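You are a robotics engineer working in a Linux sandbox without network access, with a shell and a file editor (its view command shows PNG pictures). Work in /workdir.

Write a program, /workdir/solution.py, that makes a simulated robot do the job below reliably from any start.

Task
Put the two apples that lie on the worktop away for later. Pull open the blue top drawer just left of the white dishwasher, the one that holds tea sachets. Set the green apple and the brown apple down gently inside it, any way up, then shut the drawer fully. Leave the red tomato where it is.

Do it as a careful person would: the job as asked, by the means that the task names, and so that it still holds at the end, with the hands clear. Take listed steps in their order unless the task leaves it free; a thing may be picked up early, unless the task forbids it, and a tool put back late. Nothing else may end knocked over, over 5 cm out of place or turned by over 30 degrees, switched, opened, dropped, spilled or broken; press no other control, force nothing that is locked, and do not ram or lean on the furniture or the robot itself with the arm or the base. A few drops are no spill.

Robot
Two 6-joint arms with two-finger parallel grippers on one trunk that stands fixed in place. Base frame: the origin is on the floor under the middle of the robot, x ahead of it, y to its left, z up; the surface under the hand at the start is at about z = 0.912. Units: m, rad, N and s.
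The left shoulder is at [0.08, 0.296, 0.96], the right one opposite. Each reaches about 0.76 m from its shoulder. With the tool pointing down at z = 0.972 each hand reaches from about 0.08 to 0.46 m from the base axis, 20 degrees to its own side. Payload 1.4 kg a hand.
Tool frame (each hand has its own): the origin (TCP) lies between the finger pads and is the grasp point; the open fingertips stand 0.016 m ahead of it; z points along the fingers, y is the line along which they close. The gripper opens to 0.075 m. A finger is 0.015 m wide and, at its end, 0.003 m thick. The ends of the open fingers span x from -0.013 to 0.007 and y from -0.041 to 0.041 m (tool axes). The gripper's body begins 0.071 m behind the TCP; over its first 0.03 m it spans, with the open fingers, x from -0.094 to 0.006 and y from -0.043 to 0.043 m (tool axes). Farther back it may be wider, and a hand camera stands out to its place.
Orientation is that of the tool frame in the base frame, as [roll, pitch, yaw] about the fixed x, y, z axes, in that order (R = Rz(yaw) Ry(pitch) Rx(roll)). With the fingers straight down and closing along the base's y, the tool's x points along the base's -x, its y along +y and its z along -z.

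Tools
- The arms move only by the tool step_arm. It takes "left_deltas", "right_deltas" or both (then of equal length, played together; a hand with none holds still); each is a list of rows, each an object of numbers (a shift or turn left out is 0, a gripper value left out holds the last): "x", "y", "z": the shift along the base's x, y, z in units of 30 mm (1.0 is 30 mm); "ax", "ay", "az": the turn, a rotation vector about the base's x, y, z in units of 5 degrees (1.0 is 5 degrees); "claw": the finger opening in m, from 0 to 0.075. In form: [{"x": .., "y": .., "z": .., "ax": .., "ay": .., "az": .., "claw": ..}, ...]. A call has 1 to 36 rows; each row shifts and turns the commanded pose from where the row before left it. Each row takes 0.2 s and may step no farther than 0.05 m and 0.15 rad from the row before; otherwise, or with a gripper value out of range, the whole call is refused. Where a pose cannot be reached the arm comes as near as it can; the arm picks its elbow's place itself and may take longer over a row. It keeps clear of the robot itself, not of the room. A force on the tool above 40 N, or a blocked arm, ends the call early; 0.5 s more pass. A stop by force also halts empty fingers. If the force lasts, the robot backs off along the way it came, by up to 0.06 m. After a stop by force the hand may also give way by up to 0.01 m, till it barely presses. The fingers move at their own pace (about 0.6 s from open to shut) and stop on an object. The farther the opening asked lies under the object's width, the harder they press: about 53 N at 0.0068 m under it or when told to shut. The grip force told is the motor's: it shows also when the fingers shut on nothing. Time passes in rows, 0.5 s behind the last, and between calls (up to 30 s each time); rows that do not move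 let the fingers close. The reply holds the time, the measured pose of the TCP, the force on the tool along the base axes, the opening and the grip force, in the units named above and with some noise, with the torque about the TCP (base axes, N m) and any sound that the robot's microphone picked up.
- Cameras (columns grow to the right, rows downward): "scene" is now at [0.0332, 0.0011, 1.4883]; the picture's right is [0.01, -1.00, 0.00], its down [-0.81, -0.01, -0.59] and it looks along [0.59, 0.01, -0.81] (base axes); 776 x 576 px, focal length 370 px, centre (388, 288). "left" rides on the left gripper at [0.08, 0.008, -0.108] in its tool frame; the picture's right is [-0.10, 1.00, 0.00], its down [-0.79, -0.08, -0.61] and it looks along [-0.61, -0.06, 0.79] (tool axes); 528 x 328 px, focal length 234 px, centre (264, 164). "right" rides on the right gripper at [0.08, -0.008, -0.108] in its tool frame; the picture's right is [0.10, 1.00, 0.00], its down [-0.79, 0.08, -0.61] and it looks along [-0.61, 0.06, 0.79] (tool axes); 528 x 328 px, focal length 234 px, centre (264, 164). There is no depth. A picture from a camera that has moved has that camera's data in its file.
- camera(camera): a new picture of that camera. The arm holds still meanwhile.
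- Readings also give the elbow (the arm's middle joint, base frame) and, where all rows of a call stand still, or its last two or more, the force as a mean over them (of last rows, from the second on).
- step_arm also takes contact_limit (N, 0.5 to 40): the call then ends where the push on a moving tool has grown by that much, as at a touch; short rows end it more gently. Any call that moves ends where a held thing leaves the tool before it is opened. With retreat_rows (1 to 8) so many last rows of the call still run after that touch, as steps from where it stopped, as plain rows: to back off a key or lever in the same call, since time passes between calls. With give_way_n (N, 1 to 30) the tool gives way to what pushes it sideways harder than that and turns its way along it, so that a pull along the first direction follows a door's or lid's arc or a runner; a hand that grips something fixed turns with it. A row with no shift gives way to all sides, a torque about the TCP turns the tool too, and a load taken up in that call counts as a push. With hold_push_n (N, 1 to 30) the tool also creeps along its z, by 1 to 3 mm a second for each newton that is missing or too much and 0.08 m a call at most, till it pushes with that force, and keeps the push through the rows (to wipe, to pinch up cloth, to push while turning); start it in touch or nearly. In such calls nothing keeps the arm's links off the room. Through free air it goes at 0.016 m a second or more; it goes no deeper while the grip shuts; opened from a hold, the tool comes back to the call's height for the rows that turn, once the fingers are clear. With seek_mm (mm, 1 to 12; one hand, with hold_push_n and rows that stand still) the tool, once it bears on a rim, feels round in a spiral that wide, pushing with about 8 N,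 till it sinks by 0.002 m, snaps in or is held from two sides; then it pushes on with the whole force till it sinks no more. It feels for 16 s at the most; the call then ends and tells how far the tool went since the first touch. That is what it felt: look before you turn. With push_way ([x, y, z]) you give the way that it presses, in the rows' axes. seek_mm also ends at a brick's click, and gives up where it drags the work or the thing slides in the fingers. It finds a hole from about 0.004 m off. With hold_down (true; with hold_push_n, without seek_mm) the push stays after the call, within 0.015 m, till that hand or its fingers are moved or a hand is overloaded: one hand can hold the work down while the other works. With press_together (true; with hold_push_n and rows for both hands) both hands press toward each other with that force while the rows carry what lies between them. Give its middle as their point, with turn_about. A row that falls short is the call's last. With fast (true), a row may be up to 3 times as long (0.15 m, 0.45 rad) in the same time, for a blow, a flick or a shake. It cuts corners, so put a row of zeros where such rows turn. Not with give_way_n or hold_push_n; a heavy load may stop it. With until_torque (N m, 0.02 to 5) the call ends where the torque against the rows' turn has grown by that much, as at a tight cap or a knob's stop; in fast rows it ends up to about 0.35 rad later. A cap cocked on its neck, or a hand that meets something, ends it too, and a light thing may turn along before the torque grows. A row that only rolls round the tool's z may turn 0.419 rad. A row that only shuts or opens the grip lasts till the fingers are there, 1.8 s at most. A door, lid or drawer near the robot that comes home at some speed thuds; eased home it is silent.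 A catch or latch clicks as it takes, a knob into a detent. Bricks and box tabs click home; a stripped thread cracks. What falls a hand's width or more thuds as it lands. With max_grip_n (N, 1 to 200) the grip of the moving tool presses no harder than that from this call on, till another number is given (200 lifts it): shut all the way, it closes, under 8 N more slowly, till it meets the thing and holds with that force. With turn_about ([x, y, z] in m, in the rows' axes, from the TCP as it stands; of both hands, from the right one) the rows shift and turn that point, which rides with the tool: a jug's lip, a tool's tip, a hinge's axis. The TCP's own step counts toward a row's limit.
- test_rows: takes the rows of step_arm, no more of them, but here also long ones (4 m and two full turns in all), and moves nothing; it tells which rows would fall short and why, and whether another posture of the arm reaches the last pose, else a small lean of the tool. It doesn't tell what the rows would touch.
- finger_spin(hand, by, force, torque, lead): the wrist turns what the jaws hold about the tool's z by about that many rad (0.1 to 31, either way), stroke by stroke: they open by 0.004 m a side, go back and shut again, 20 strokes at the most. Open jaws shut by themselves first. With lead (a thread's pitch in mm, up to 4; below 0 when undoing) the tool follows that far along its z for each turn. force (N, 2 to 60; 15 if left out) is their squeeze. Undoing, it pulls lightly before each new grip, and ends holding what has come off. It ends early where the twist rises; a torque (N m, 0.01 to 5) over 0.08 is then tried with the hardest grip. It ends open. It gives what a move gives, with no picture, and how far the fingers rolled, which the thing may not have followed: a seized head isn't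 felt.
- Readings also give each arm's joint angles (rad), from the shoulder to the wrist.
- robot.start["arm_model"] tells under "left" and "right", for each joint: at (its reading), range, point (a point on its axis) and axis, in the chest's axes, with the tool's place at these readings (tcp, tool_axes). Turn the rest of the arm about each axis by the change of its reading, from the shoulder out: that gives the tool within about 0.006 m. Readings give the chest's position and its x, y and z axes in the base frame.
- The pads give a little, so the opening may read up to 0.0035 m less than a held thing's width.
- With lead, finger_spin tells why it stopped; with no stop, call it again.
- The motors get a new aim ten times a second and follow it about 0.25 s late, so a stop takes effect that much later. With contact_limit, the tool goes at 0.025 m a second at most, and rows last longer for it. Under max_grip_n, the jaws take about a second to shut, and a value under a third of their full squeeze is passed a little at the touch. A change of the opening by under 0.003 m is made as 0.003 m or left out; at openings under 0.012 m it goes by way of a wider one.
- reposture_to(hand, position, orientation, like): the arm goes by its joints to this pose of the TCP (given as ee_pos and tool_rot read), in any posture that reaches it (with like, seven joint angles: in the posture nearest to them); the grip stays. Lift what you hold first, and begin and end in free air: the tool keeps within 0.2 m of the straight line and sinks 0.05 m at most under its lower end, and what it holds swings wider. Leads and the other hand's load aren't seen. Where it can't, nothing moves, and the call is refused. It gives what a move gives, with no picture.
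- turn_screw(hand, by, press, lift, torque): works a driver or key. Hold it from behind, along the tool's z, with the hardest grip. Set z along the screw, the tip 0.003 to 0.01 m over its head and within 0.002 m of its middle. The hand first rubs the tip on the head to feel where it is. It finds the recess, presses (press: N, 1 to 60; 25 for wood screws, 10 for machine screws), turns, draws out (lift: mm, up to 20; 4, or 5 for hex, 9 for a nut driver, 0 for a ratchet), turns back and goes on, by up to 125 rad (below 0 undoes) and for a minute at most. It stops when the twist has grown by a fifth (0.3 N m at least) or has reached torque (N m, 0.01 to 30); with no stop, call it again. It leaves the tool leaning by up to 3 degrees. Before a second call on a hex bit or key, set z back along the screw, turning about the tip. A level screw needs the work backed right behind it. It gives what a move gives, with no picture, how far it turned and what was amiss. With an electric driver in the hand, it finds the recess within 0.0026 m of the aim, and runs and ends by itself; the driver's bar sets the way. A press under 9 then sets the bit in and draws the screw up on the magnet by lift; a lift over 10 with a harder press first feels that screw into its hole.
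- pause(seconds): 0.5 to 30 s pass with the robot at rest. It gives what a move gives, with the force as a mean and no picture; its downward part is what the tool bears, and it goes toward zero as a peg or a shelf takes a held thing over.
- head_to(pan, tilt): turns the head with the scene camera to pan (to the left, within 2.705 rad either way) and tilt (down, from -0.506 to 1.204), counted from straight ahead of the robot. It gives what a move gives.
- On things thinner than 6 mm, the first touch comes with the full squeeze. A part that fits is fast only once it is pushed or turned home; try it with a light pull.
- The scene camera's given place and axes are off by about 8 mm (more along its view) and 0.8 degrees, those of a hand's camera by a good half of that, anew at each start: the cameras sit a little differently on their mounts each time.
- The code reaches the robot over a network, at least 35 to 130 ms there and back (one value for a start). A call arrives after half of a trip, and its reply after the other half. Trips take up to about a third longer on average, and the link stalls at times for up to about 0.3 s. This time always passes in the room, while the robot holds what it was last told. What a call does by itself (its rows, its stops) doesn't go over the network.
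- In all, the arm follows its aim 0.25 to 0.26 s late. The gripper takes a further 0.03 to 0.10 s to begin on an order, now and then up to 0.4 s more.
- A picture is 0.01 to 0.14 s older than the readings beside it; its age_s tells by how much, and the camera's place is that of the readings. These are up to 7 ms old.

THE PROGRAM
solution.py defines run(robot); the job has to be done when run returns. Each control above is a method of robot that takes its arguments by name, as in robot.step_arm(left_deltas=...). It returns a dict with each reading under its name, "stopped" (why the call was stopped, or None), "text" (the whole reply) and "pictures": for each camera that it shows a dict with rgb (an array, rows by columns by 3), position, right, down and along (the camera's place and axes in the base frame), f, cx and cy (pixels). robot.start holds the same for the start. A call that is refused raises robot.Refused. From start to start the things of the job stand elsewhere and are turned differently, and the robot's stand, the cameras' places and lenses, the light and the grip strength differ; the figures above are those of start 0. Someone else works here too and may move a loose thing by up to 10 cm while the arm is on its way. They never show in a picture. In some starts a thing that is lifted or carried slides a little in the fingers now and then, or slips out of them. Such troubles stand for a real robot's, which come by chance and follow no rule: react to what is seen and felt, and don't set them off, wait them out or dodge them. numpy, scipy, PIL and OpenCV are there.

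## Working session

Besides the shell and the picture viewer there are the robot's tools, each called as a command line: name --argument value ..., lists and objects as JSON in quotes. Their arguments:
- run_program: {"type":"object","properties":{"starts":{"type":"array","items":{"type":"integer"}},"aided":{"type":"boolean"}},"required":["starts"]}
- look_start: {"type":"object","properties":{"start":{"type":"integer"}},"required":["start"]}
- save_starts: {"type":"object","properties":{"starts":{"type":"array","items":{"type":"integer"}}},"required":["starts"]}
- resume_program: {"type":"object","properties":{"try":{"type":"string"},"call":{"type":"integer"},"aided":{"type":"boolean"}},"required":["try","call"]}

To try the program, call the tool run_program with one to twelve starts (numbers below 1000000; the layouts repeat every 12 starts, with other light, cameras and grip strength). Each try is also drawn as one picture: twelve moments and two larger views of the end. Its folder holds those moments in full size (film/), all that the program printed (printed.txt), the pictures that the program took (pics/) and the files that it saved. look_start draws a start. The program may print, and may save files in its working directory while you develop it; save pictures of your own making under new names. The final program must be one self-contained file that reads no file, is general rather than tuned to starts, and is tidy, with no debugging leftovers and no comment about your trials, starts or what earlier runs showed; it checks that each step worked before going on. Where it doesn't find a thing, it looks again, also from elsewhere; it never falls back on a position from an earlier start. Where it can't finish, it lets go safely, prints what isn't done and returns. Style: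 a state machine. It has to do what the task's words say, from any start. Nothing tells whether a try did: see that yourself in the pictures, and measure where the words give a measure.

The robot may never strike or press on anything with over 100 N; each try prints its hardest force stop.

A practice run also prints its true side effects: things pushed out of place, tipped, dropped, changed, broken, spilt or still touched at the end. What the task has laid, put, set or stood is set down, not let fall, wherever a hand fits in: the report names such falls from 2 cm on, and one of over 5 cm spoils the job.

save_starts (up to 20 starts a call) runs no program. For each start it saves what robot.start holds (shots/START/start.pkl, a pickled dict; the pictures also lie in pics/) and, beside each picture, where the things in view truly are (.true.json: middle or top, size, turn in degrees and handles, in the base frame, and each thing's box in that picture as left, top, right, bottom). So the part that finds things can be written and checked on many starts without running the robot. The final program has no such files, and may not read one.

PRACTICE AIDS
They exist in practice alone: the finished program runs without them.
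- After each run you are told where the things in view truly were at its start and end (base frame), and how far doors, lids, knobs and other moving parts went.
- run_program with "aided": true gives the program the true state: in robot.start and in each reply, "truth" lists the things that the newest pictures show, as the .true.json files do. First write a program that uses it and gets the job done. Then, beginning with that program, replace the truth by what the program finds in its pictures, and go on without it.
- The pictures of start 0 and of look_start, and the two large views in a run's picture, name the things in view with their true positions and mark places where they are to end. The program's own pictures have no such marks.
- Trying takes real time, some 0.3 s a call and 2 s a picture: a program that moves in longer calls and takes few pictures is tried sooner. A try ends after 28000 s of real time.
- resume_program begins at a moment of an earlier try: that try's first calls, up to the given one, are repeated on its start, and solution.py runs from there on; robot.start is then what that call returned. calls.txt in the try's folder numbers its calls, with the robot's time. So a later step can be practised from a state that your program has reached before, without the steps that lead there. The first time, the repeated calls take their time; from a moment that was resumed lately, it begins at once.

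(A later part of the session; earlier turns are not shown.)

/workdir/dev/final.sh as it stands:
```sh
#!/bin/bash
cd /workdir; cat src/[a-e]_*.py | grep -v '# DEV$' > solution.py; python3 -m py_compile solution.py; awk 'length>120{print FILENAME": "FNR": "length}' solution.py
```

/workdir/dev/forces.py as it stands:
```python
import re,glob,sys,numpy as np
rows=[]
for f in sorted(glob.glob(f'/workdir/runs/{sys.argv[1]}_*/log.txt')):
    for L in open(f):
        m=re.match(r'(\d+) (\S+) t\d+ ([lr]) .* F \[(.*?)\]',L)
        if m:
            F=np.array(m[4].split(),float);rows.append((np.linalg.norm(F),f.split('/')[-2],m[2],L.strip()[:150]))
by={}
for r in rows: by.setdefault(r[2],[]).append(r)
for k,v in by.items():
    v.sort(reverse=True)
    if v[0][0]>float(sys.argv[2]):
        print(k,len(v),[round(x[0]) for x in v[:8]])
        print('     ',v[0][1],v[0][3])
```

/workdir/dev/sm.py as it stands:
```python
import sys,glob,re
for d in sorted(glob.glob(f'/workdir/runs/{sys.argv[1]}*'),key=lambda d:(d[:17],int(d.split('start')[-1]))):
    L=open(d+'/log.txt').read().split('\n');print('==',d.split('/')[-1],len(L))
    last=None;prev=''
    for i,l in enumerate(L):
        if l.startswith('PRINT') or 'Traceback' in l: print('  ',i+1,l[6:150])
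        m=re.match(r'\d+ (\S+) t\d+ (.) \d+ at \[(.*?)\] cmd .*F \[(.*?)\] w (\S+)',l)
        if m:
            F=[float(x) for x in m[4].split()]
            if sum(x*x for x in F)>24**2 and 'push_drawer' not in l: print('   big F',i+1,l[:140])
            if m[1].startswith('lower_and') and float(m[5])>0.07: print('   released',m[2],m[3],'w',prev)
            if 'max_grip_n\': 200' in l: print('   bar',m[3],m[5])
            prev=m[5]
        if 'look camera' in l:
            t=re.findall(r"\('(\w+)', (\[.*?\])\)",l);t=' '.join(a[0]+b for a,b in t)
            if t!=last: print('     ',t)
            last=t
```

run_program --starts '[1202,1209,2402,2406,2400,2409]' --aided true

```text
start 1202: the program ran to its end; ended at 251 s after 180 calls; force stops 0; side effects: none; picture: runs/031_start1202/film.png
truly, at the start (base frame, m): toaster drawer middle [0.882, -0.109, 0.771], slid to 0.0 (shut 0.0, open 0.34); greening apple middle [0.622, -0.177, 0.94], turned 105.0 degrees; russet apple middle [0.573, -0.319, 0.94], turned 90.0 degrees; dishwasher cancel button middle [0.346, -0.367, 0.806], slid to -0.0 (shut 0.0, open 0.002); dishwasher quick button middle [0.402, -0.31, 0.806], slid to -0.0 (shut 0.0, open 0.002); dishwasher start button middle [0.3, -0.413, 0.806], slid to -0.0 (shut 0.0, open 0.002); dishwasher normal button middle [0.431, -0.282, 0.806], slid to -0.0 (shut 0.0, open 0.002); dishwasher heavy button middle [0.459, -0.254, 0.806], slid to -0.0 (shut 0.0, open 0.002); dishwasher door middle [0.425, -0.326, 0.508], turned to 0.0 degrees (shut 0.0, open 88.0); plum tomato middle [0.677, -0.45, 0.932], turned -134.0 degrees; pull-out pantry middle [0.591, 0.597, 0.806], slid to 0.0 (shut 0.0, open 0.5)
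truly, at the end (base frame, m): toaster drawer middle [0.882, -0.109, 0.771], slid to 0.0002 (shut 0.0, open 0.34); greening apple middle [0.939, -0.055, 0.782], turned 124.0 degrees; russet apple middle [0.825, -0.043, 0.782], turned 53.0 degrees; dishwasher heavy button middle [0.459, -0.254, 0.806], slid to -0.0 (shut 0.0, open 0.002); dishwasher normal button middle [0.431, -0.282, 0.806], slid to -0.0 (shut 0.0, open 0.002); dishwasher start button middle [0.3, -0.413, 0.806], slid to -0.0 (shut 0.0, open 0.002); dishwasher quick button middle [0.402, -0.31, 0.806], slid to -0.0 (shut 0.0, open 0.002); dishwasher cancel button middle [0.346, -0.367, 0.806], slid to -0.0 (shut 0.0, open 0.002); plum tomato middle [0.677, -0.45, 0.932], turned -134.0 degrees; tea sachet middle [0.752, -0.08, 0.749], turned -132.0 degrees
truly, parts that move: toaster drawer slides from 0 (shut) to 340 (open) mm: 0 at the start, 0 to 274.3 on the way, 0.2 at the end; dishwasher cancel button slides from 0 (shut) to 2 (open) mm: -0 at the start, -0 to -0 on the way, -0 at the end; dishwasher quick button slides from 0 (shut) to 2 (open) mm: -0 at the start, -0 to -0 on the way, -0 at the end; dishwasher start button slides from 0 (shut) to 2 (open) mm: -0 at the start, -0 to -0 on the way, -0 at the end; dishwasher normal button slides from 0 (shut) to 2 (open) mm: -0 at the start, -0 to -0 on the way, -0 at the end; dishwasher heavy button slides from 0 (shut) to 2 (open) mm: -0 at the start, -0 to -0 on the way, -0 at the end; dishwasher door turns from 0 (shut) to 88 (open) degrees: 0 at the start, 0 to 0 on the way, 0 at the end; pull-out pantry slides from 0 (shut) to 500 (open) mm: 0 at the start, 0 to 0 on the way, 0 at the end
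done: both apples are in the shut drawer

start 1209: the program ran to its end; ended at 238 s after 157 calls; force stops 0; side effects: none; picture: runs/031_start1209/film.png
truly, at the start (base frame, m): toaster drawer middle [0.811, -0.109, 0.771], slid to 0.0 (shut 0.0, open 0.34); greening apple middle [0.603, -0.23, 0.94], turned 130.0 degrees; russet apple middle [0.406, -0.439, 0.94], turned 7.0 degrees; dishwasher start button middle [0.229, -0.413, 0.806], slid to -0.0 (shut 0.0, open 0.002); dishwasher cancel button middle [0.275, -0.367, 0.806], slid to -0.0 (shut 0.0, open 0.002); dishwasher quick button middle [0.332, -0.31, 0.806], slid to -0.0 (shut 0.0, open 0.002); dishwasher normal button middle [0.36, -0.282, 0.806], slid to -0.0 (shut 0.0, open 0.002); dishwasher heavy button middle [0.388, -0.254, 0.806], slid to -0.0 (shut 0.0, open 0.002); plum tomato middle [0.61, -0.512, 0.932], turned -134.0 degrees
truly, at the end (base frame, m): toaster drawer middle [0.811, -0.109, 0.771], slid to 0.0001 (shut 0.0, open 0.34); greening apple middle [0.838, -0.1, 0.779], turned 133.0 degrees; dishwasher start button middle [0.229, -0.413, 0.806], slid to -0.0 (shut 0.0, open 0.002); dishwasher cancel button middle [0.275, -0.367, 0.806], slid to -0.0 (shut 0.0, open 0.002); dishwasher heavy button middle [0.388, -0.254, 0.806], slid to -0.0 (shut 0.0, open 0.002); dishwasher quick button middle [0.332, -0.31, 0.806], slid to -0.0 (shut 0.0, open 0.002); dishwasher normal button middle [0.36, -0.282, 0.806], slid to -0.0 (shut 0.0, open 0.002)
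truly, parts that move: toaster drawer slides from 0 (shut) to 340 (open) mm: 0 at the start, 0 to 278 on the way, 0.1 at the end; dishwasher start button slides from 0 (shut) to 2 (open) mm: -0 at the start, -0 to -0 on the way, -0 at the end; dishwasher cancel button slides from 0 (shut) to 2 (open) mm: -0 at the start, -0 to -0 on the way, -0 at the end; dishwasher quick button slides from 0 (shut) to 2 (open) mm: -0 at the start, -0 to -0 on the way, -0 at the end; dishwasher normal button slides from 0 (shut) to 2 (open) mm: -0 at the start, -0 to -0 on the way, -0 at the end; dishwasher heavy button slides from 0 (shut) to 2 (open) mm: -0 at the start, -0 to -0 on the way, -0 at the end; disposer switch turns from -24 (shut) to 24 (open) degrees: -24 at the start, -24 to -24 on the way, -24 at the end; small pull-out board slides from 0 (shut) to 300 (open) mm: 0 at the start, 0 to 0 on the way, 0 at the end
pick: the green apple has been moved
done: both apples are in the shut drawer

start 2402: the program ran to its end; ended at 245 s after 185 calls; force stops 0; side effects: none; picture: runs/031_start2402/film.png
truly, at the start (base frame, m): toaster drawer middle [0.882, -0.109, 0.771], slid to 0.0 (shut 0.0, open 0.34); greening apple middle [0.622, -0.177, 0.94], turned 105.0 degrees; russet apple middle [0.573, -0.319, 0.94], turned 90.0 degrees; dishwasher cancel button middle [0.346, -0.367, 0.806], slid to -0.0 (shut 0.0, open 0.002); dishwasher quick button middle [0.402, -0.31, 0.806], slid to -0.0 (shut 0.0, open 0.002); dishwasher start button middle [0.3, -0.413, 0.806], slid to -0.0 (shut 0.0, open 0.002); dishwasher normal button middle [0.431, -0.282, 0.806], slid to -0.0 (shut 0.0, open 0.002); dishwasher heavy button middle [0.459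, -0.254, 0.806], slid to -0.0 (shut 0.0, open 0.002); dishwasher door middle [0.425, -0.326, 0.508], turned to 0.0 degrees (shut 0.0, open 88.0); plum tomato middle [0.677, -0.45, 0.932], turned -134.0 degrees; pull-out pantry middle [0.591, 0.597, 0.806], slid to 0.0 (shut 0.0, open 0.5)
truly, at the end (base frame, m): toaster drawer middle [0.882, -0.109, 0.771], slid to 0.0001 (shut 0.0, open 0.34); greening apple middle [0.946, -0.064, 0.782], turned 136.0 degrees; russet apple middle [0.803, -0.043, 0.781], turned 85.0 degrees; dishwasher start button middle [0.3, -0.413, 0.806], slid to -0.0 (shut 0.0, open 0.002); dishwasher cancel button middle [0.346, -0.367, 0.806], slid to -0.0 (shut 0.0, open 0.002); plum tomato middle [0.677, -0.45, 0.932], turned -134.0 degrees; dishwasher heavy button middle [0.459, -0.254, 0.806], slid to -0.0 (shut 0.0, open 0.002); tea sachet middle [0.752, -0.081, 0.749], turned -132.0 degrees; dishwasher normal button middle [0.431, -0.282, 0.806], slid to -0.0 (shut 0.0, open 0.002); tea sachet middle [0.804, -0.03, 0.749], turned -135.0 degrees; dishwasher quick button middle [0.402, -0.31, 0.806], slid to -0.0 (shut 0.0, open 0.002)
truly, parts that move: toaster drawer slides from 0 (shut) to 340 (open) mm: 0 at the start, 0 to 277.6 on the way, 0.1 at the end; dishwasher cancel button slides from 0 (shut) to 2 (open) mm: -0 at the start, -0 to -0 on the way, -0 at the end; dishwasher quick button slides from 0 (shut) to 2 (open) mm: -0 at the start, -0 to -0 on the way, -0 at the end; dishwasher start button slides from 0 (shut) to 2 (open) mm: -0 at the start, -0 to -0 on the way, -0 at the end; dishwasher normal button slides from 0 (shut) to 2 (open) mm: -0 at the start, -0 to -0 on the way, -0 at the end; dishwasher heavy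 button slides from 0 (shut) to 2 (open) mm: -0 at the start, -0 to -0 on the way, -0 at the end; dishwasher door turns from 0 (shut) to 88 (open) degrees: 0 at the start, 0 to 0 on the way, 0 at the end; pull-out pantry slides from 0 (shut) to 500 (open) mm: 0 at the start, 0 to 0 on the way, 0 at the end
done: both apples are in the shut drawer

start 2406: the program ran to its end; ended at 189 s after 128 calls; force stops 0; side effects: none; picture: runs/031_start2406/film.png
truly, at the start (base frame, m): toaster drawer middle [0.847, -0.145, 0.771], slid to 0.0 (shut 0.0, open 0.34); greening apple middle [0.404, -0.402, 0.94], turned 61.0 degrees; dishwasher quick button middle [0.367, -0.346, 0.806], slid to -0.0 (shut 0.0, open 0.002); dishwasher normal button middle [0.395, -0.317, 0.806], slid to -0.0 (shut 0.0, open 0.002); dishwasher cancel button middle [0.31, -0.402, 0.806], slid to -0.0 (shut 0.0, open 0.002); dishwasher heavy button middle [0.424, -0.289, 0.806], slid to -0.0 (shut 0.0, open 0.002); dishwasher start button middle [0.264, -0.448, 0.806], slid to -0.0 (shut 0.0, open 0.002); pull-out pantry middle [0.555, 0.562, 0.806], slid to -0.0 (shut 0.0, open 0.5); dishwasher door middle [0.39, -0.362, 0.508], turned to 0.0 degrees (shut 0.0, open 88.0); disposer switch middle [0.109, -0.626, 0.791], turned to -24.0 degrees (shut -24.0, open 24.0); plum tomato middle [0.472, -0.655, 0.932], turned -134.0 degrees
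truly, at the end (base frame, m): toaster drawer middle [0.847, -0.144, 0.771], slid to 0.0002 (shut 0.0, open 0.34); plum tomato middle [0.472, -0.655, 0.932], turned -134.0 degrees; dishwasher start button middle [0.264, -0.448, 0.806], slid to -0.0 (shut 0.0, open 0.002); dishwasher cancel button middle [0.31, -0.402, 0.806], slid to -0.0 (shut 0.0, open 0.002)
truly, parts that move: toaster drawer slides from 0 (shut) to 340 (open) mm: 0 at the start, 0 to 278.2 on the way, 0.2 at the end; dishwasher quick button slides from 0 (shut) to 2 (open) mm: -0 at the start, -0 to -0 on the way, -0 at the end; dishwasher normal button slides from 0 (shut) to 2 (open) mm: -0 at the start, -0 to -0 on the way, -0 at the end; dishwasher cancel button slides from 0 (shut) to 2 (open) mm: -0 at the start, -0 to -0 on the way, -0 at the end; dishwasher heavy button slides from 0 (shut) to 2 (open) mm: -0 at the start, -0 to -0 on the way, -0 at the end; dishwasher start button slides from 0 (shut) to 2 (open) mm: -0 at the start, -0 to -0 on the way, -0 at the end; pull-out pantry slides from 0 (shut) to 500 (open) mm: -0 at the start, -0 to -0 on the way, -0 at the end; dishwasher door turns from 0 (shut) to 88 (open) degrees: 0 at the start, 0 to 0 on the way, 0 at the end
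done: both apples are in the shut drawer

start 2400: the program ran to its end; ended at 180 s after 126 calls; force stops 0; side effects: none; picture: runs/031_start2400/film.png
truly, at the start (base frame, m): toaster drawer middle [0.811, -0.109, 0.771], slid to 0.0 (shut 0.0, open 0.34); greening apple middle [0.568, -0.22, 0.94], turned -19.0 degrees; russet apple middle [0.509, -0.315, 0.94], turned 74.0 degrees; dishwasher start button middle [0.229, -0.413, 0.806], slid to -0.0 (shut 0.0, open 0.002); dishwasher cancel button middle [0.275, -0.367, 0.806], slid to -0.0 (shut 0.0, open 0.002); dishwasher quick button middle [0.332, -0.31, 0.806], slid to -0.0 (shut 0.0, open 0.002); dishwasher normal button middle [0.36, -0.282, 0.806], slid to -0.0 (shut 0.0, open 0.002); dishwasher heavy button middle [0.388, -0.254, 0.806], slid to -0.0 (shut 0.0, open 0.002); plum tomato middle [0.626, -0.43, 0.932], turned -134.0 degrees
truly, at the end (base frame, m): toaster drawer middle [0.811, -0.109, 0.771], slid to 0.0002 (shut 0.0, open 0.34); dishwasher start button middle [0.229, -0.413, 0.806], slid to -0.0 (shut 0.0, open 0.002); dishwasher heavy button middle [0.388, -0.254, 0.806], slid to -0.0 (shut 0.0, open 0.002); dishwasher cancel button middle [0.275, -0.367, 0.806], slid to -0.0 (shut 0.0, open 0.002); dishwasher quick button middle [0.332, -0.31, 0.806], slid to -0.0 (shut 0.0, open 0.002); dishwasher normal button middle [0.36, -0.282, 0.806], slid to -0.0 (shut 0.0, open 0.002)
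truly, parts that move: toaster drawer slides from 0 (shut) to 340 (open) mm: 0 at the start, 0 to 278.7 on the way, 0.2 at the end; dishwasher start button slides from 0 (shut) to 2 (open) mm: -0 at the start, -0 to -0 on the way, -0 at the end; dishwasher cancel button slides from 0 (shut) to 2 (open) mm: -0 at the start, -0 to -0 on the way, -0 at the end; dishwasher quick button slides from 0 (shut) to 2 (open) mm: -0 at the start, -0 to -0 on the way, -0 at the end; dishwasher normal button slides from 0 (shut) to 2 (open) mm: -0 at the start, -0 to -0 on the way, -0 at the end; dishwasher heavy button slides from 0 (shut) to 2 (open) mm: -0 at the start, -0 to -0 on the way, -0 at the end; disposer switch turns from -24 (shut) to 24 (open) degrees: -24 at the start, -24 to -24 on the way, -24 at the end; small pull-out board slides from 0 (shut) to 300 (open) mm: 0 at the start, 0 to 0 on the way, 0 at the end
done: both apples are in the shut drawer

start 2409: the program ran to its end; ended at 209 s after 152 calls; force stops 0; side effects: none; picture: runs/031_start2409/film.png
truly, at the start (base frame, m): toaster drawer middle [0.811, -0.109, 0.771], slid to 0.0 (shut 0.0, open 0.34); greening apple middle [0.603, -0.23, 0.94], turned 130.0 degrees; russet apple middle [0.406, -0.439, 0.94], turned 7.0 degrees; dishwasher start button middle [0.229, -0.413, 0.806], slid to -0.0 (shut 0.0, open 0.002); dishwasher cancel button middle [0.275, -0.367, 0.806], slid to -0.0 (shut 0.0, open 0.002); dishwasher quick button middle [0.332, -0.31, 0.806], slid to -0.0 (shut 0.0, open 0.002); dishwasher normal button middle [0.36, -0.282, 0.806], slid to -0.0 (shut 0.0, open 0.002); disposer switch middle [0.074, -0.591, 0.791], turned to -24.0 degrees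 (shut -24.0, open 24.0); dishwasher heavy button middle [0.388, -0.254, 0.806], slid to -0.0 (shut 0.0, open 0.002); plum tomato middle [0.61, -0.512, 0.932], turned -134.0 degrees
truly, at the end (base frame, m): toaster drawer middle [0.811, -0.109, 0.771], slid to -0.0 (shut 0.0, open 0.34); dishwasher start button middle [0.229, -0.413, 0.806], slid to -0.0 (shut 0.0, open 0.002); dishwasher heavy button middle [0.388, -0.254, 0.806], slid to -0.0 (shut 0.0, open 0.002); dishwasher cancel button middle [0.275, -0.367, 0.806], slid to -0.0 (shut 0.0, open 0.002); plum tomato middle [0.61, -0.512, 0.932], turned -134.0 degrees
truly, parts that move: toaster drawer slides from 0 (shut) to 340 (open) mm: 0 at the start, 0 to 279.5 on the way, -0 at the end; dishwasher start button slides from 0 (shut) to 2 (open) mm: -0 at the start, -0 to -0 on the way, -0 at the end; dishwasher cancel button slides from 0 (shut) to 2 (open) mm: -0 at the start, -0 to -0 on the way, -0 at the end; dishwasher quick button slides from 0 (shut) to 2 (open) mm: -0 at the start, -0 to -0 on the way, -0 at the end; dishwasher normal button slides from 0 (shut) to 2 (open) mm: -0 at the start, -0 to -0 on the way, -0 at the end; disposer switch turns from -24 (shut) to 24 (open) degrees: -24 at the start, -24 to -24 on the way, -24 at the end; dishwasher heavy button slides from 0 (shut) to 2 (open) mm: -0 at the start, -0 to -0 on the way, -0 at the end; small pull-out board slides from 0 (shut) to 300 (open) mm: 0 at the start, 0 to 0 on the way, 0 at the end
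pick: the green apple is not where it was
done: both apples are in the shut drawer
```

```bash
cd /workdir && dev/final.sh; python3 dev/forces.py '031' 17; python3 dev/sm.py 031 | cut -c1-150; grep -h "take_handle" runs/031_start1202/log.txt runs/031_start2406/log.txt | cut -c1-140; for r in 031_start2409 028_start1200; do grep -B9 -A1 "PRINT pick" runs/$r/log.txt | cut -c1-190; done
```

```text
take_handle 72 [21, 19, 17, 16, 16, 14, 14, 13]
      031_start2406 24 take_handle t41 l 1 at [-0.0033 -0.0272  0.7839] cmd [ 2.1  1.5 -1.5] got [ 0.1  1.3 -1.1] F [-19.  -5.   7.] w 0.0279 0.2
pick 155 [18, 17, 16, 16, 16, 15, 15, 14]
      031_start1202 55 pick t82 l 3 at [ 0.0789 -0.2309  0.9397] cmd [20.   2.1 -6.3] got [19.2  1.9 -8.4] F [-18.  -2.   0.] w 0.0749 0.1
slide<push_drawer 77 [28, 28, 28, 28, 26, 25, 23, 23]
      031_start2409 146 slide<push_drawer t201 l 1 at [-0.0016 -0.0236  0.7828] cmd [4. 0. 0.] got [ 0.6  0.1 -0.3] F [-24.  -8.  13.] w 0.0084 51.6
== 031_start1202 284
      t[0.213, -0.0, 0.771] g[0.077, -0.232, 0.94] r[0.142, -0.367, 0.94]
   bar -0.0008 -0.0217  0.7851 0.0126
      t[-0.061, -0.001, 0.771] g[0.077, -0.232, 0.94] r[0.142, -0.367, 0.94]
      t[-0.06, 0.0, 0.771] g[-0.059, 0.078, 0.782] r[0.142, -0.367, 0.94]
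      t[-0.06, 0.0, 0.771] g[-0.059, 0.078, 0.782] r[0.057, -0.303, 0.94]
      t[-0.06, 0.0, 0.771] g[-0.059, 0.078, 0.782] r[-0.148, 0.007, 0.782]
   bar -0.2815 -0.0225  0.7846 0.0119
      t[0.213, -0.0, 0.771] g[0.215, 0.078, 0.782] r[0.126, 0.006, 0.782]
   283 done: both apples are in the shut drawer
== 031_start1209 245
      t[0.213, 0.0, 0.771] g[0.152, -0.233, 0.94] r[0.16, -0.52, 0.94]
   bar  0.0004 -0.0273  0.7807 0.0092
      t[-0.064, 0.0, 0.771] g[0.152, -0.233, 0.94] r[0.16, -0.52, 0.94]
   73 pick: the green apple has been moved
      t[-0.064, 0.0, 0.771] g[0.099, -0.303, 0.94] r[0.16, -0.52, 0.94]
      t[-0.064, 0.0, 0.771] g[-0.052, 0.026, 0.779] r[0.16, -0.52, 0.94]
      t[-0.064, 0.0, 0.771] g[-0.052, 0.026, 0.779] r[-0.128, -0.044, 0.779]
   bar -0.2804 -0.0299  0.7828 0.0088
      t[0.213, 0.0, 0.771] g[0.226, 0.026, 0.779] r[0.15, -0.044, 0.779]
   244 done: both apples are in the shut drawer
== 031_start2400 202
      t[0.212, -0.0, 0.771] g[0.118, -0.25, 0.94] r[0.143, -0.359, 0.94]
   bar  0.0038 -0.027   0.7798 0.009
      t[-0.067, 0.001, 0.771] g[0.118, -0.25, 0.94] r[0.143, -0.359, 0.94]
      t[-0.067, 0.001, 0.771] g[-0.051, -0.035, 0.779] r[0.143, -0.359, 0.94]
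      t[-0.066, 0.001, 0.771] g[-0.05, -0.036, 0.779] r[-0.147, -0.045, 0.779]
      t[0.212, -0.0, 0.771] g[0.228, -0.036, 0.779] r[0.131, -0.046, 0.779]
   201 done: both apples are in the shut drawer
== 031_start2402 288
      t[0.211, 0.001, 0.771] g[0.075, -0.231, 0.94] r[0.141, -0.366, 0.94]
   bar -0.0009 -0.023   0.7826 0.0087
      t[-0.066, 0.001, 0.771] g[0.075, -0.231, 0.94] r[0.141, -0.366, 0.94]
      t[-0.066, 0.001, 0.771] g[-0.053, 0.079, 0.782] r[0.141, -0.366, 0.94]
      t[-0.066, 0.001, 0.771] g[-0.053, 0.079, 0.782] r[0.058, -0.301, 0.94]
      t[-0.066, 0.001, 0.771] g[-0.053, 0.079, 0.782] r[-0.168, -0.008, 0.781]
   bar -0.2836 -0.0234  0.7806 0.0087
      t[0.211, 0.001, 0.771] g[0.225, 0.078, 0.782] r[0.109, -0.008, 0.781]
   287 done: both apples are in the shut drawer
== 031_start2406 206
      t[0.214, 0.001, 0.771] g[0.083, -0.494, 0.94] r[0.186, -0.601, 0.94]
   bar -0.0016 -0.0265  0.7861 0.0154
      t[-0.063, 0.001, 0.771] g[0.083, -0.494, 0.94] r[0.186, -0.601, 0.94]
      t[-0.063, 0.001, 0.771] g[-0.043, -0.036, 0.779] r[0.186, -0.601, 0.94]
      t[-0.062, 0.002, 0.771] g[-0.043, -0.036, 0.779] r[-0.118, -0.046, 0.779]
      t[0.214, 0.002, 0.771] g[0.233, -0.036, 0.779] r[0.158, -0.046, 0.779]
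   205 done: both apples are in the shut drawer
== 031_start2409 243
      t[0.212, 0.001, 0.771] g[0.15, -0.232, 0.94] r[0.158, -0.519, 0.94]
   bar -0.0029 -0.0234  0.7841 0.009
      t[-0.066, 0.001, 0.771] g[0.15, -0.232, 0.94] r[0.158, -0.519, 0.94]
   82 pick: the green apple is not where it was
      t[-0.066, 0.001, 0.771] g[0.12, -0.29, 0.94] r[0.158, -0.519, 0.94]
      t[-0.066, 0.001, 0.771] g[-0.049, -0.045, 0.779] r[0.158, -0.519, 0.94]
      t[-0.066, 0.001, 0.771] g[-0.049, -0.045, 0.779] r[-0.148, -0.04, 0.779]
      t[0.212, 0.001, 0.771] g[0.23, -0.045, 0.779] r[0.131, -0.041, 0.779]
   242 done: both apples are in the shut drawer
20 take_handle t37 l 1 at [-0.0155 -0.0392  0.7905] cmd [ 5.8  8.1 -7.1] got [ 6.9  4.5 -8.6] F [-12.  -4.   4.] w 0.0284 0.0   
21 take_handle t38 l 1 at [-0.0163 -0.0351  0.7917] cmd [-1.1  3.6  1.5] got [-0.7  4.1  1.2] F [-0. -1.  1.] w 0.0284 0.1   
22 take_handle t39 l 4 at [-0.0049 -0.0267  0.785 ] cmd [13.6  9.  -7.7] got [11.5  8.5 -6.6] F [-7. -3.  3.] w 0.0284 0.1   
23 take_handle t40 l 1 at [-0.0025 -0.0246  0.7846] cmd [ 2.3  1.5 -1.3] got [ 2.4  2.1 -0.4] F [-11.  -3.   2.] w 0.0283 0.1   
24 take_handle t41 l 1 at [-0.0021 -0.0232  0.7833] cmd [ 2.3  1.5 -1.3] got [ 0.4  1.4 -1.3] F [-14.  -5.   5.] w 0.0283 0.0   
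25 take_handle t42 l 1 at [-0.0008 -0.0217  0.7851] cmd [0. 0. 0.] got [1.2 1.6 1.9] F [-4. -3.  3.] w 0.0126 57.9 {'max_grip_n': 200}  
156 take_handle t222 l 1 at [-0.3027 -0.0401  0.7987] cmd [ 6.8  5.6 -3.8] got [ 7.6  6.1 -1.1] F [-2. -1. -2.] w 0.0296 0.0   
157 take_handle t222 l 1 at [-0.3026 -0.04    0.7957] cmd [-0.7 -0.6 -2.7] got [ 0.1  0.1 -3. ] F [-2. -1.  1.] w 0.0296 0.1   
158 take_handle t224 l 4 at [-0.2886 -0.0293  0.7896] cmd [12.8 10.4 -7.2] got [14.  10.9 -5.9] F [-2. -2.  4.] w 0.0296 0.1   
159 take_handle t225 l 1 at [-0.2871 -0.0271  0.7886] cmd [ 2.1  1.7 -1.2] got [ 1.5  2.2 -1. ] F [-1. -1.  3.] w 0.0296 0.1   
160 take_handle t226 l 1 at [-0.2844 -0.0258  0.7872] cmd [ 2.1  1.7 -1.2] got [ 2.8  1.3 -1.3] F [-2. -1.  2.] w 0.0296 0.0   
161 take_handle t226 l 1 at [-0.2822 -0.0235  0.7866] cmd [ 2.1  1.7 -1.2] got [ 2.1  2.3 -0.6] F [-1. -2.  4.] w 0.0296 0.0   
162 take_handle t227 l 1 at [-0.2813 -0.0228  0.7852] cmd [ 2.1  1.7 -1.2] got [ 0.9  0.8 -1.4] F [-3. -3.  5.] w 0.0295 0.0   
163 take_handle t228 l 1 at [-0.2815 -0.0225  0.7846] cmd [0. 0. 0.] got [-0.2  0.4 -0.5] F [-2. -3.  5.] w 0.0119 57.8 {'max_grip_n': 200} 
20 take_handle t38 l 1 at [-0.0156 -0.0398  0.7999] cmd [ 1.3  2.9 -3. ] got [2.8 1.2 2.2] F [-8. -2.  2.] w 0.0284 0.0   
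21 take_handle t38 l 1 at [-0.016  -0.0386  0.7949] cmd [-1.5  1.7 -5.2] got [-0.4  1.1 -5.1] F [-6. -2.  3.] w 0.0284 0.1   
22 take_handle t40 l 4 at [-0.0038 -0.0296  0.7855] cmd [12.9  8.9 -8.8] got [12.4  8.8 -9.2] F [-12.  -2.   3.] w 0.0284 0.1   
23 take_handle t41 l 1 at [-0.0034 -0.0285  0.7849] cmd [ 2.1  1.5 -1.5] got [ 0.4  1.2 -0.7] F [-15.  -2.   4.] w 0.0282 0.0   
24 take_handle t41 l 1 at [-0.0033 -0.0272  0.7839] cmd [ 2.1  1.5 -1.5] got [ 0.1  1.3 -1.1] F [-19.  -5.   7.] w 0.0279 0.2   
25 take_handle t42 l 1 at [-0.0016 -0.0265  0.7861] cmd [0. 0. 0.] got [1.7 0.8 2.4] F [-15.  -6.   6.] w 0.0154 55.7 {'max_grip_n': 200}  
    fruit_on_worktop {'green apple': ([ 0.1505, -0.233 ,  0.9439])} 0.3s
50 sight_apple<pick camera right [('toaste', [-0.066, 0.001, 0.771]), ('greeni', [0.15, -0.232, 0.94]), ('russet', [0.158, -0.519, 0.94])]
    hand_mounting (([1.0518, 2.3558, 3.8388]), (0.7833333333333333)) 0.3s
    apple_near (([ 0.1525, -0.2317,  0.9425]), ([0.01  , 0.0032, 0.099 ]), ([0.9 , 1.  , 0.98, 0.98, 0.01, 0.88])) 0.2s
    calibrate right [ 2.  1. -1.] -> [ 1.  1. -0.] [ 0.   1.1 -0.3  0.5  0.1 -0. ] [-0. -0. -1.] [0.004, 0.004, 0.0025]
51 pick t69 r 4 at [ 0.1274 -0.2508  0.9705] cmd [ 20.5  15.7 -51.6] got [ 20.3  16.5 -54.7] F [-6. -8. -4.] w 0.075 0.0   
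52 sight_apple<pick camera right [('toaste', [-0.066, 0.001, 0.771]), ('greeni', [0.12, -0.29, 0.94]), ('russet', [0.158, -0.519, 0.94])]
    hand_mounting (([0.1341, 2.6516, 4.735 ]), (0.8666666666666667)) 0.1s
    apple_near (None, None, ([0.47, 0.25, 0.97, 0.95, 0.62, 0.4 ])) 0.1s
PRINT pick: the green apple is not where it was
53 recover t70 r 1 at [ 0.1274 -0.2508  0.9691] cmd [0. 0. 0.] got [ 0.1  0.1 -1.4] F [-3. -3. -1.] w 0.075 0.1   
38 pick t57 r 1 at [ 0.118  -0.6716  1.1912] cmd [0. 0. 0.] got [0.  0.  0.2] F [ 0. -0. -1.] w 0.0751 0.1   
    route (([ 0.18,  0.23,  1.52,  0.69, -0.01, -0.24]), 0.051, '') 0.1s
39 travel<pick t61 r 13 at [ 0.0818 -0.3015  1.0296] cmd [ -34.4  371.6 -174.3] got [ -35.8  368.2 -164.1] F [-3. -4. -2.] w 0.0751 0.1   
40 pick t62 r 1 at [ 0.0826 -0.2982  1.0205] cmd [  1.4   3.4 -10.2] got [ 0.7  3.3 -9.2] F [0. 0. 2.] w 0.0751 0.1   
41 pick camera scene [('toaste', [-0.065, 0.002, 0.771]), ('greeni', [0.202, -0.273, 0.94]), ('russet', [0.143, -0.359, 0.94])]
    fruit_on_worktop {'brown apple': ([ 0.1452, -0.3613,  0.944 ])} 0.3s
42 sight_apple<pick camera right [('toaste', [-0.065, 0.002, 0.771]), ('greeni', [0.202, -0.273, 0.94]), ('russet', [0.143, -0.359, 0.94])]
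    hand_mounting (([ 0.7151, -1.5383, -2.4278]), (0.9)) 0.1s
    apple_near (None, None, ([0.87, 0.8 , 1.  , 0.97, 0.02, 0.81])) 0.2s
PRINT pick: the green apple is not where it was
43 recover t63 r 1 at [ 0.0825 -0.2981  1.0204] cmd [0. 0. 0.] got [-0.1  0.1 -0.1] F [-0. -0.  1.] w 0.0751 0.1   
```

```bash
cd /workdir && grep -c -E "DEV|pickle|open\(|truth|\.score" solution.py; tail -12 solution.py; cp solution.py dev/final_v32.py; rm -rf src_v32; cp -r src src_v32; cd /tmp && python3 -c "import runpy; runpy.run_path('/workdir/solution.py')" && echo ok
```

```text
0
        for hand in HANDS:
            self.park(hand)
        return self.report

    def report(self):
        undone = [f"the {name} is not in the drawer" for name in APPLES if name not in self.stowed]
        undone += ["the drawer is not shut"] * bool(self.opening > SHUT)
        print("not done: " + "; ".join(undone) if undone else "done: both apples are in the shut drawer")


def run(robot):
    Job(robot).run()
ok
```

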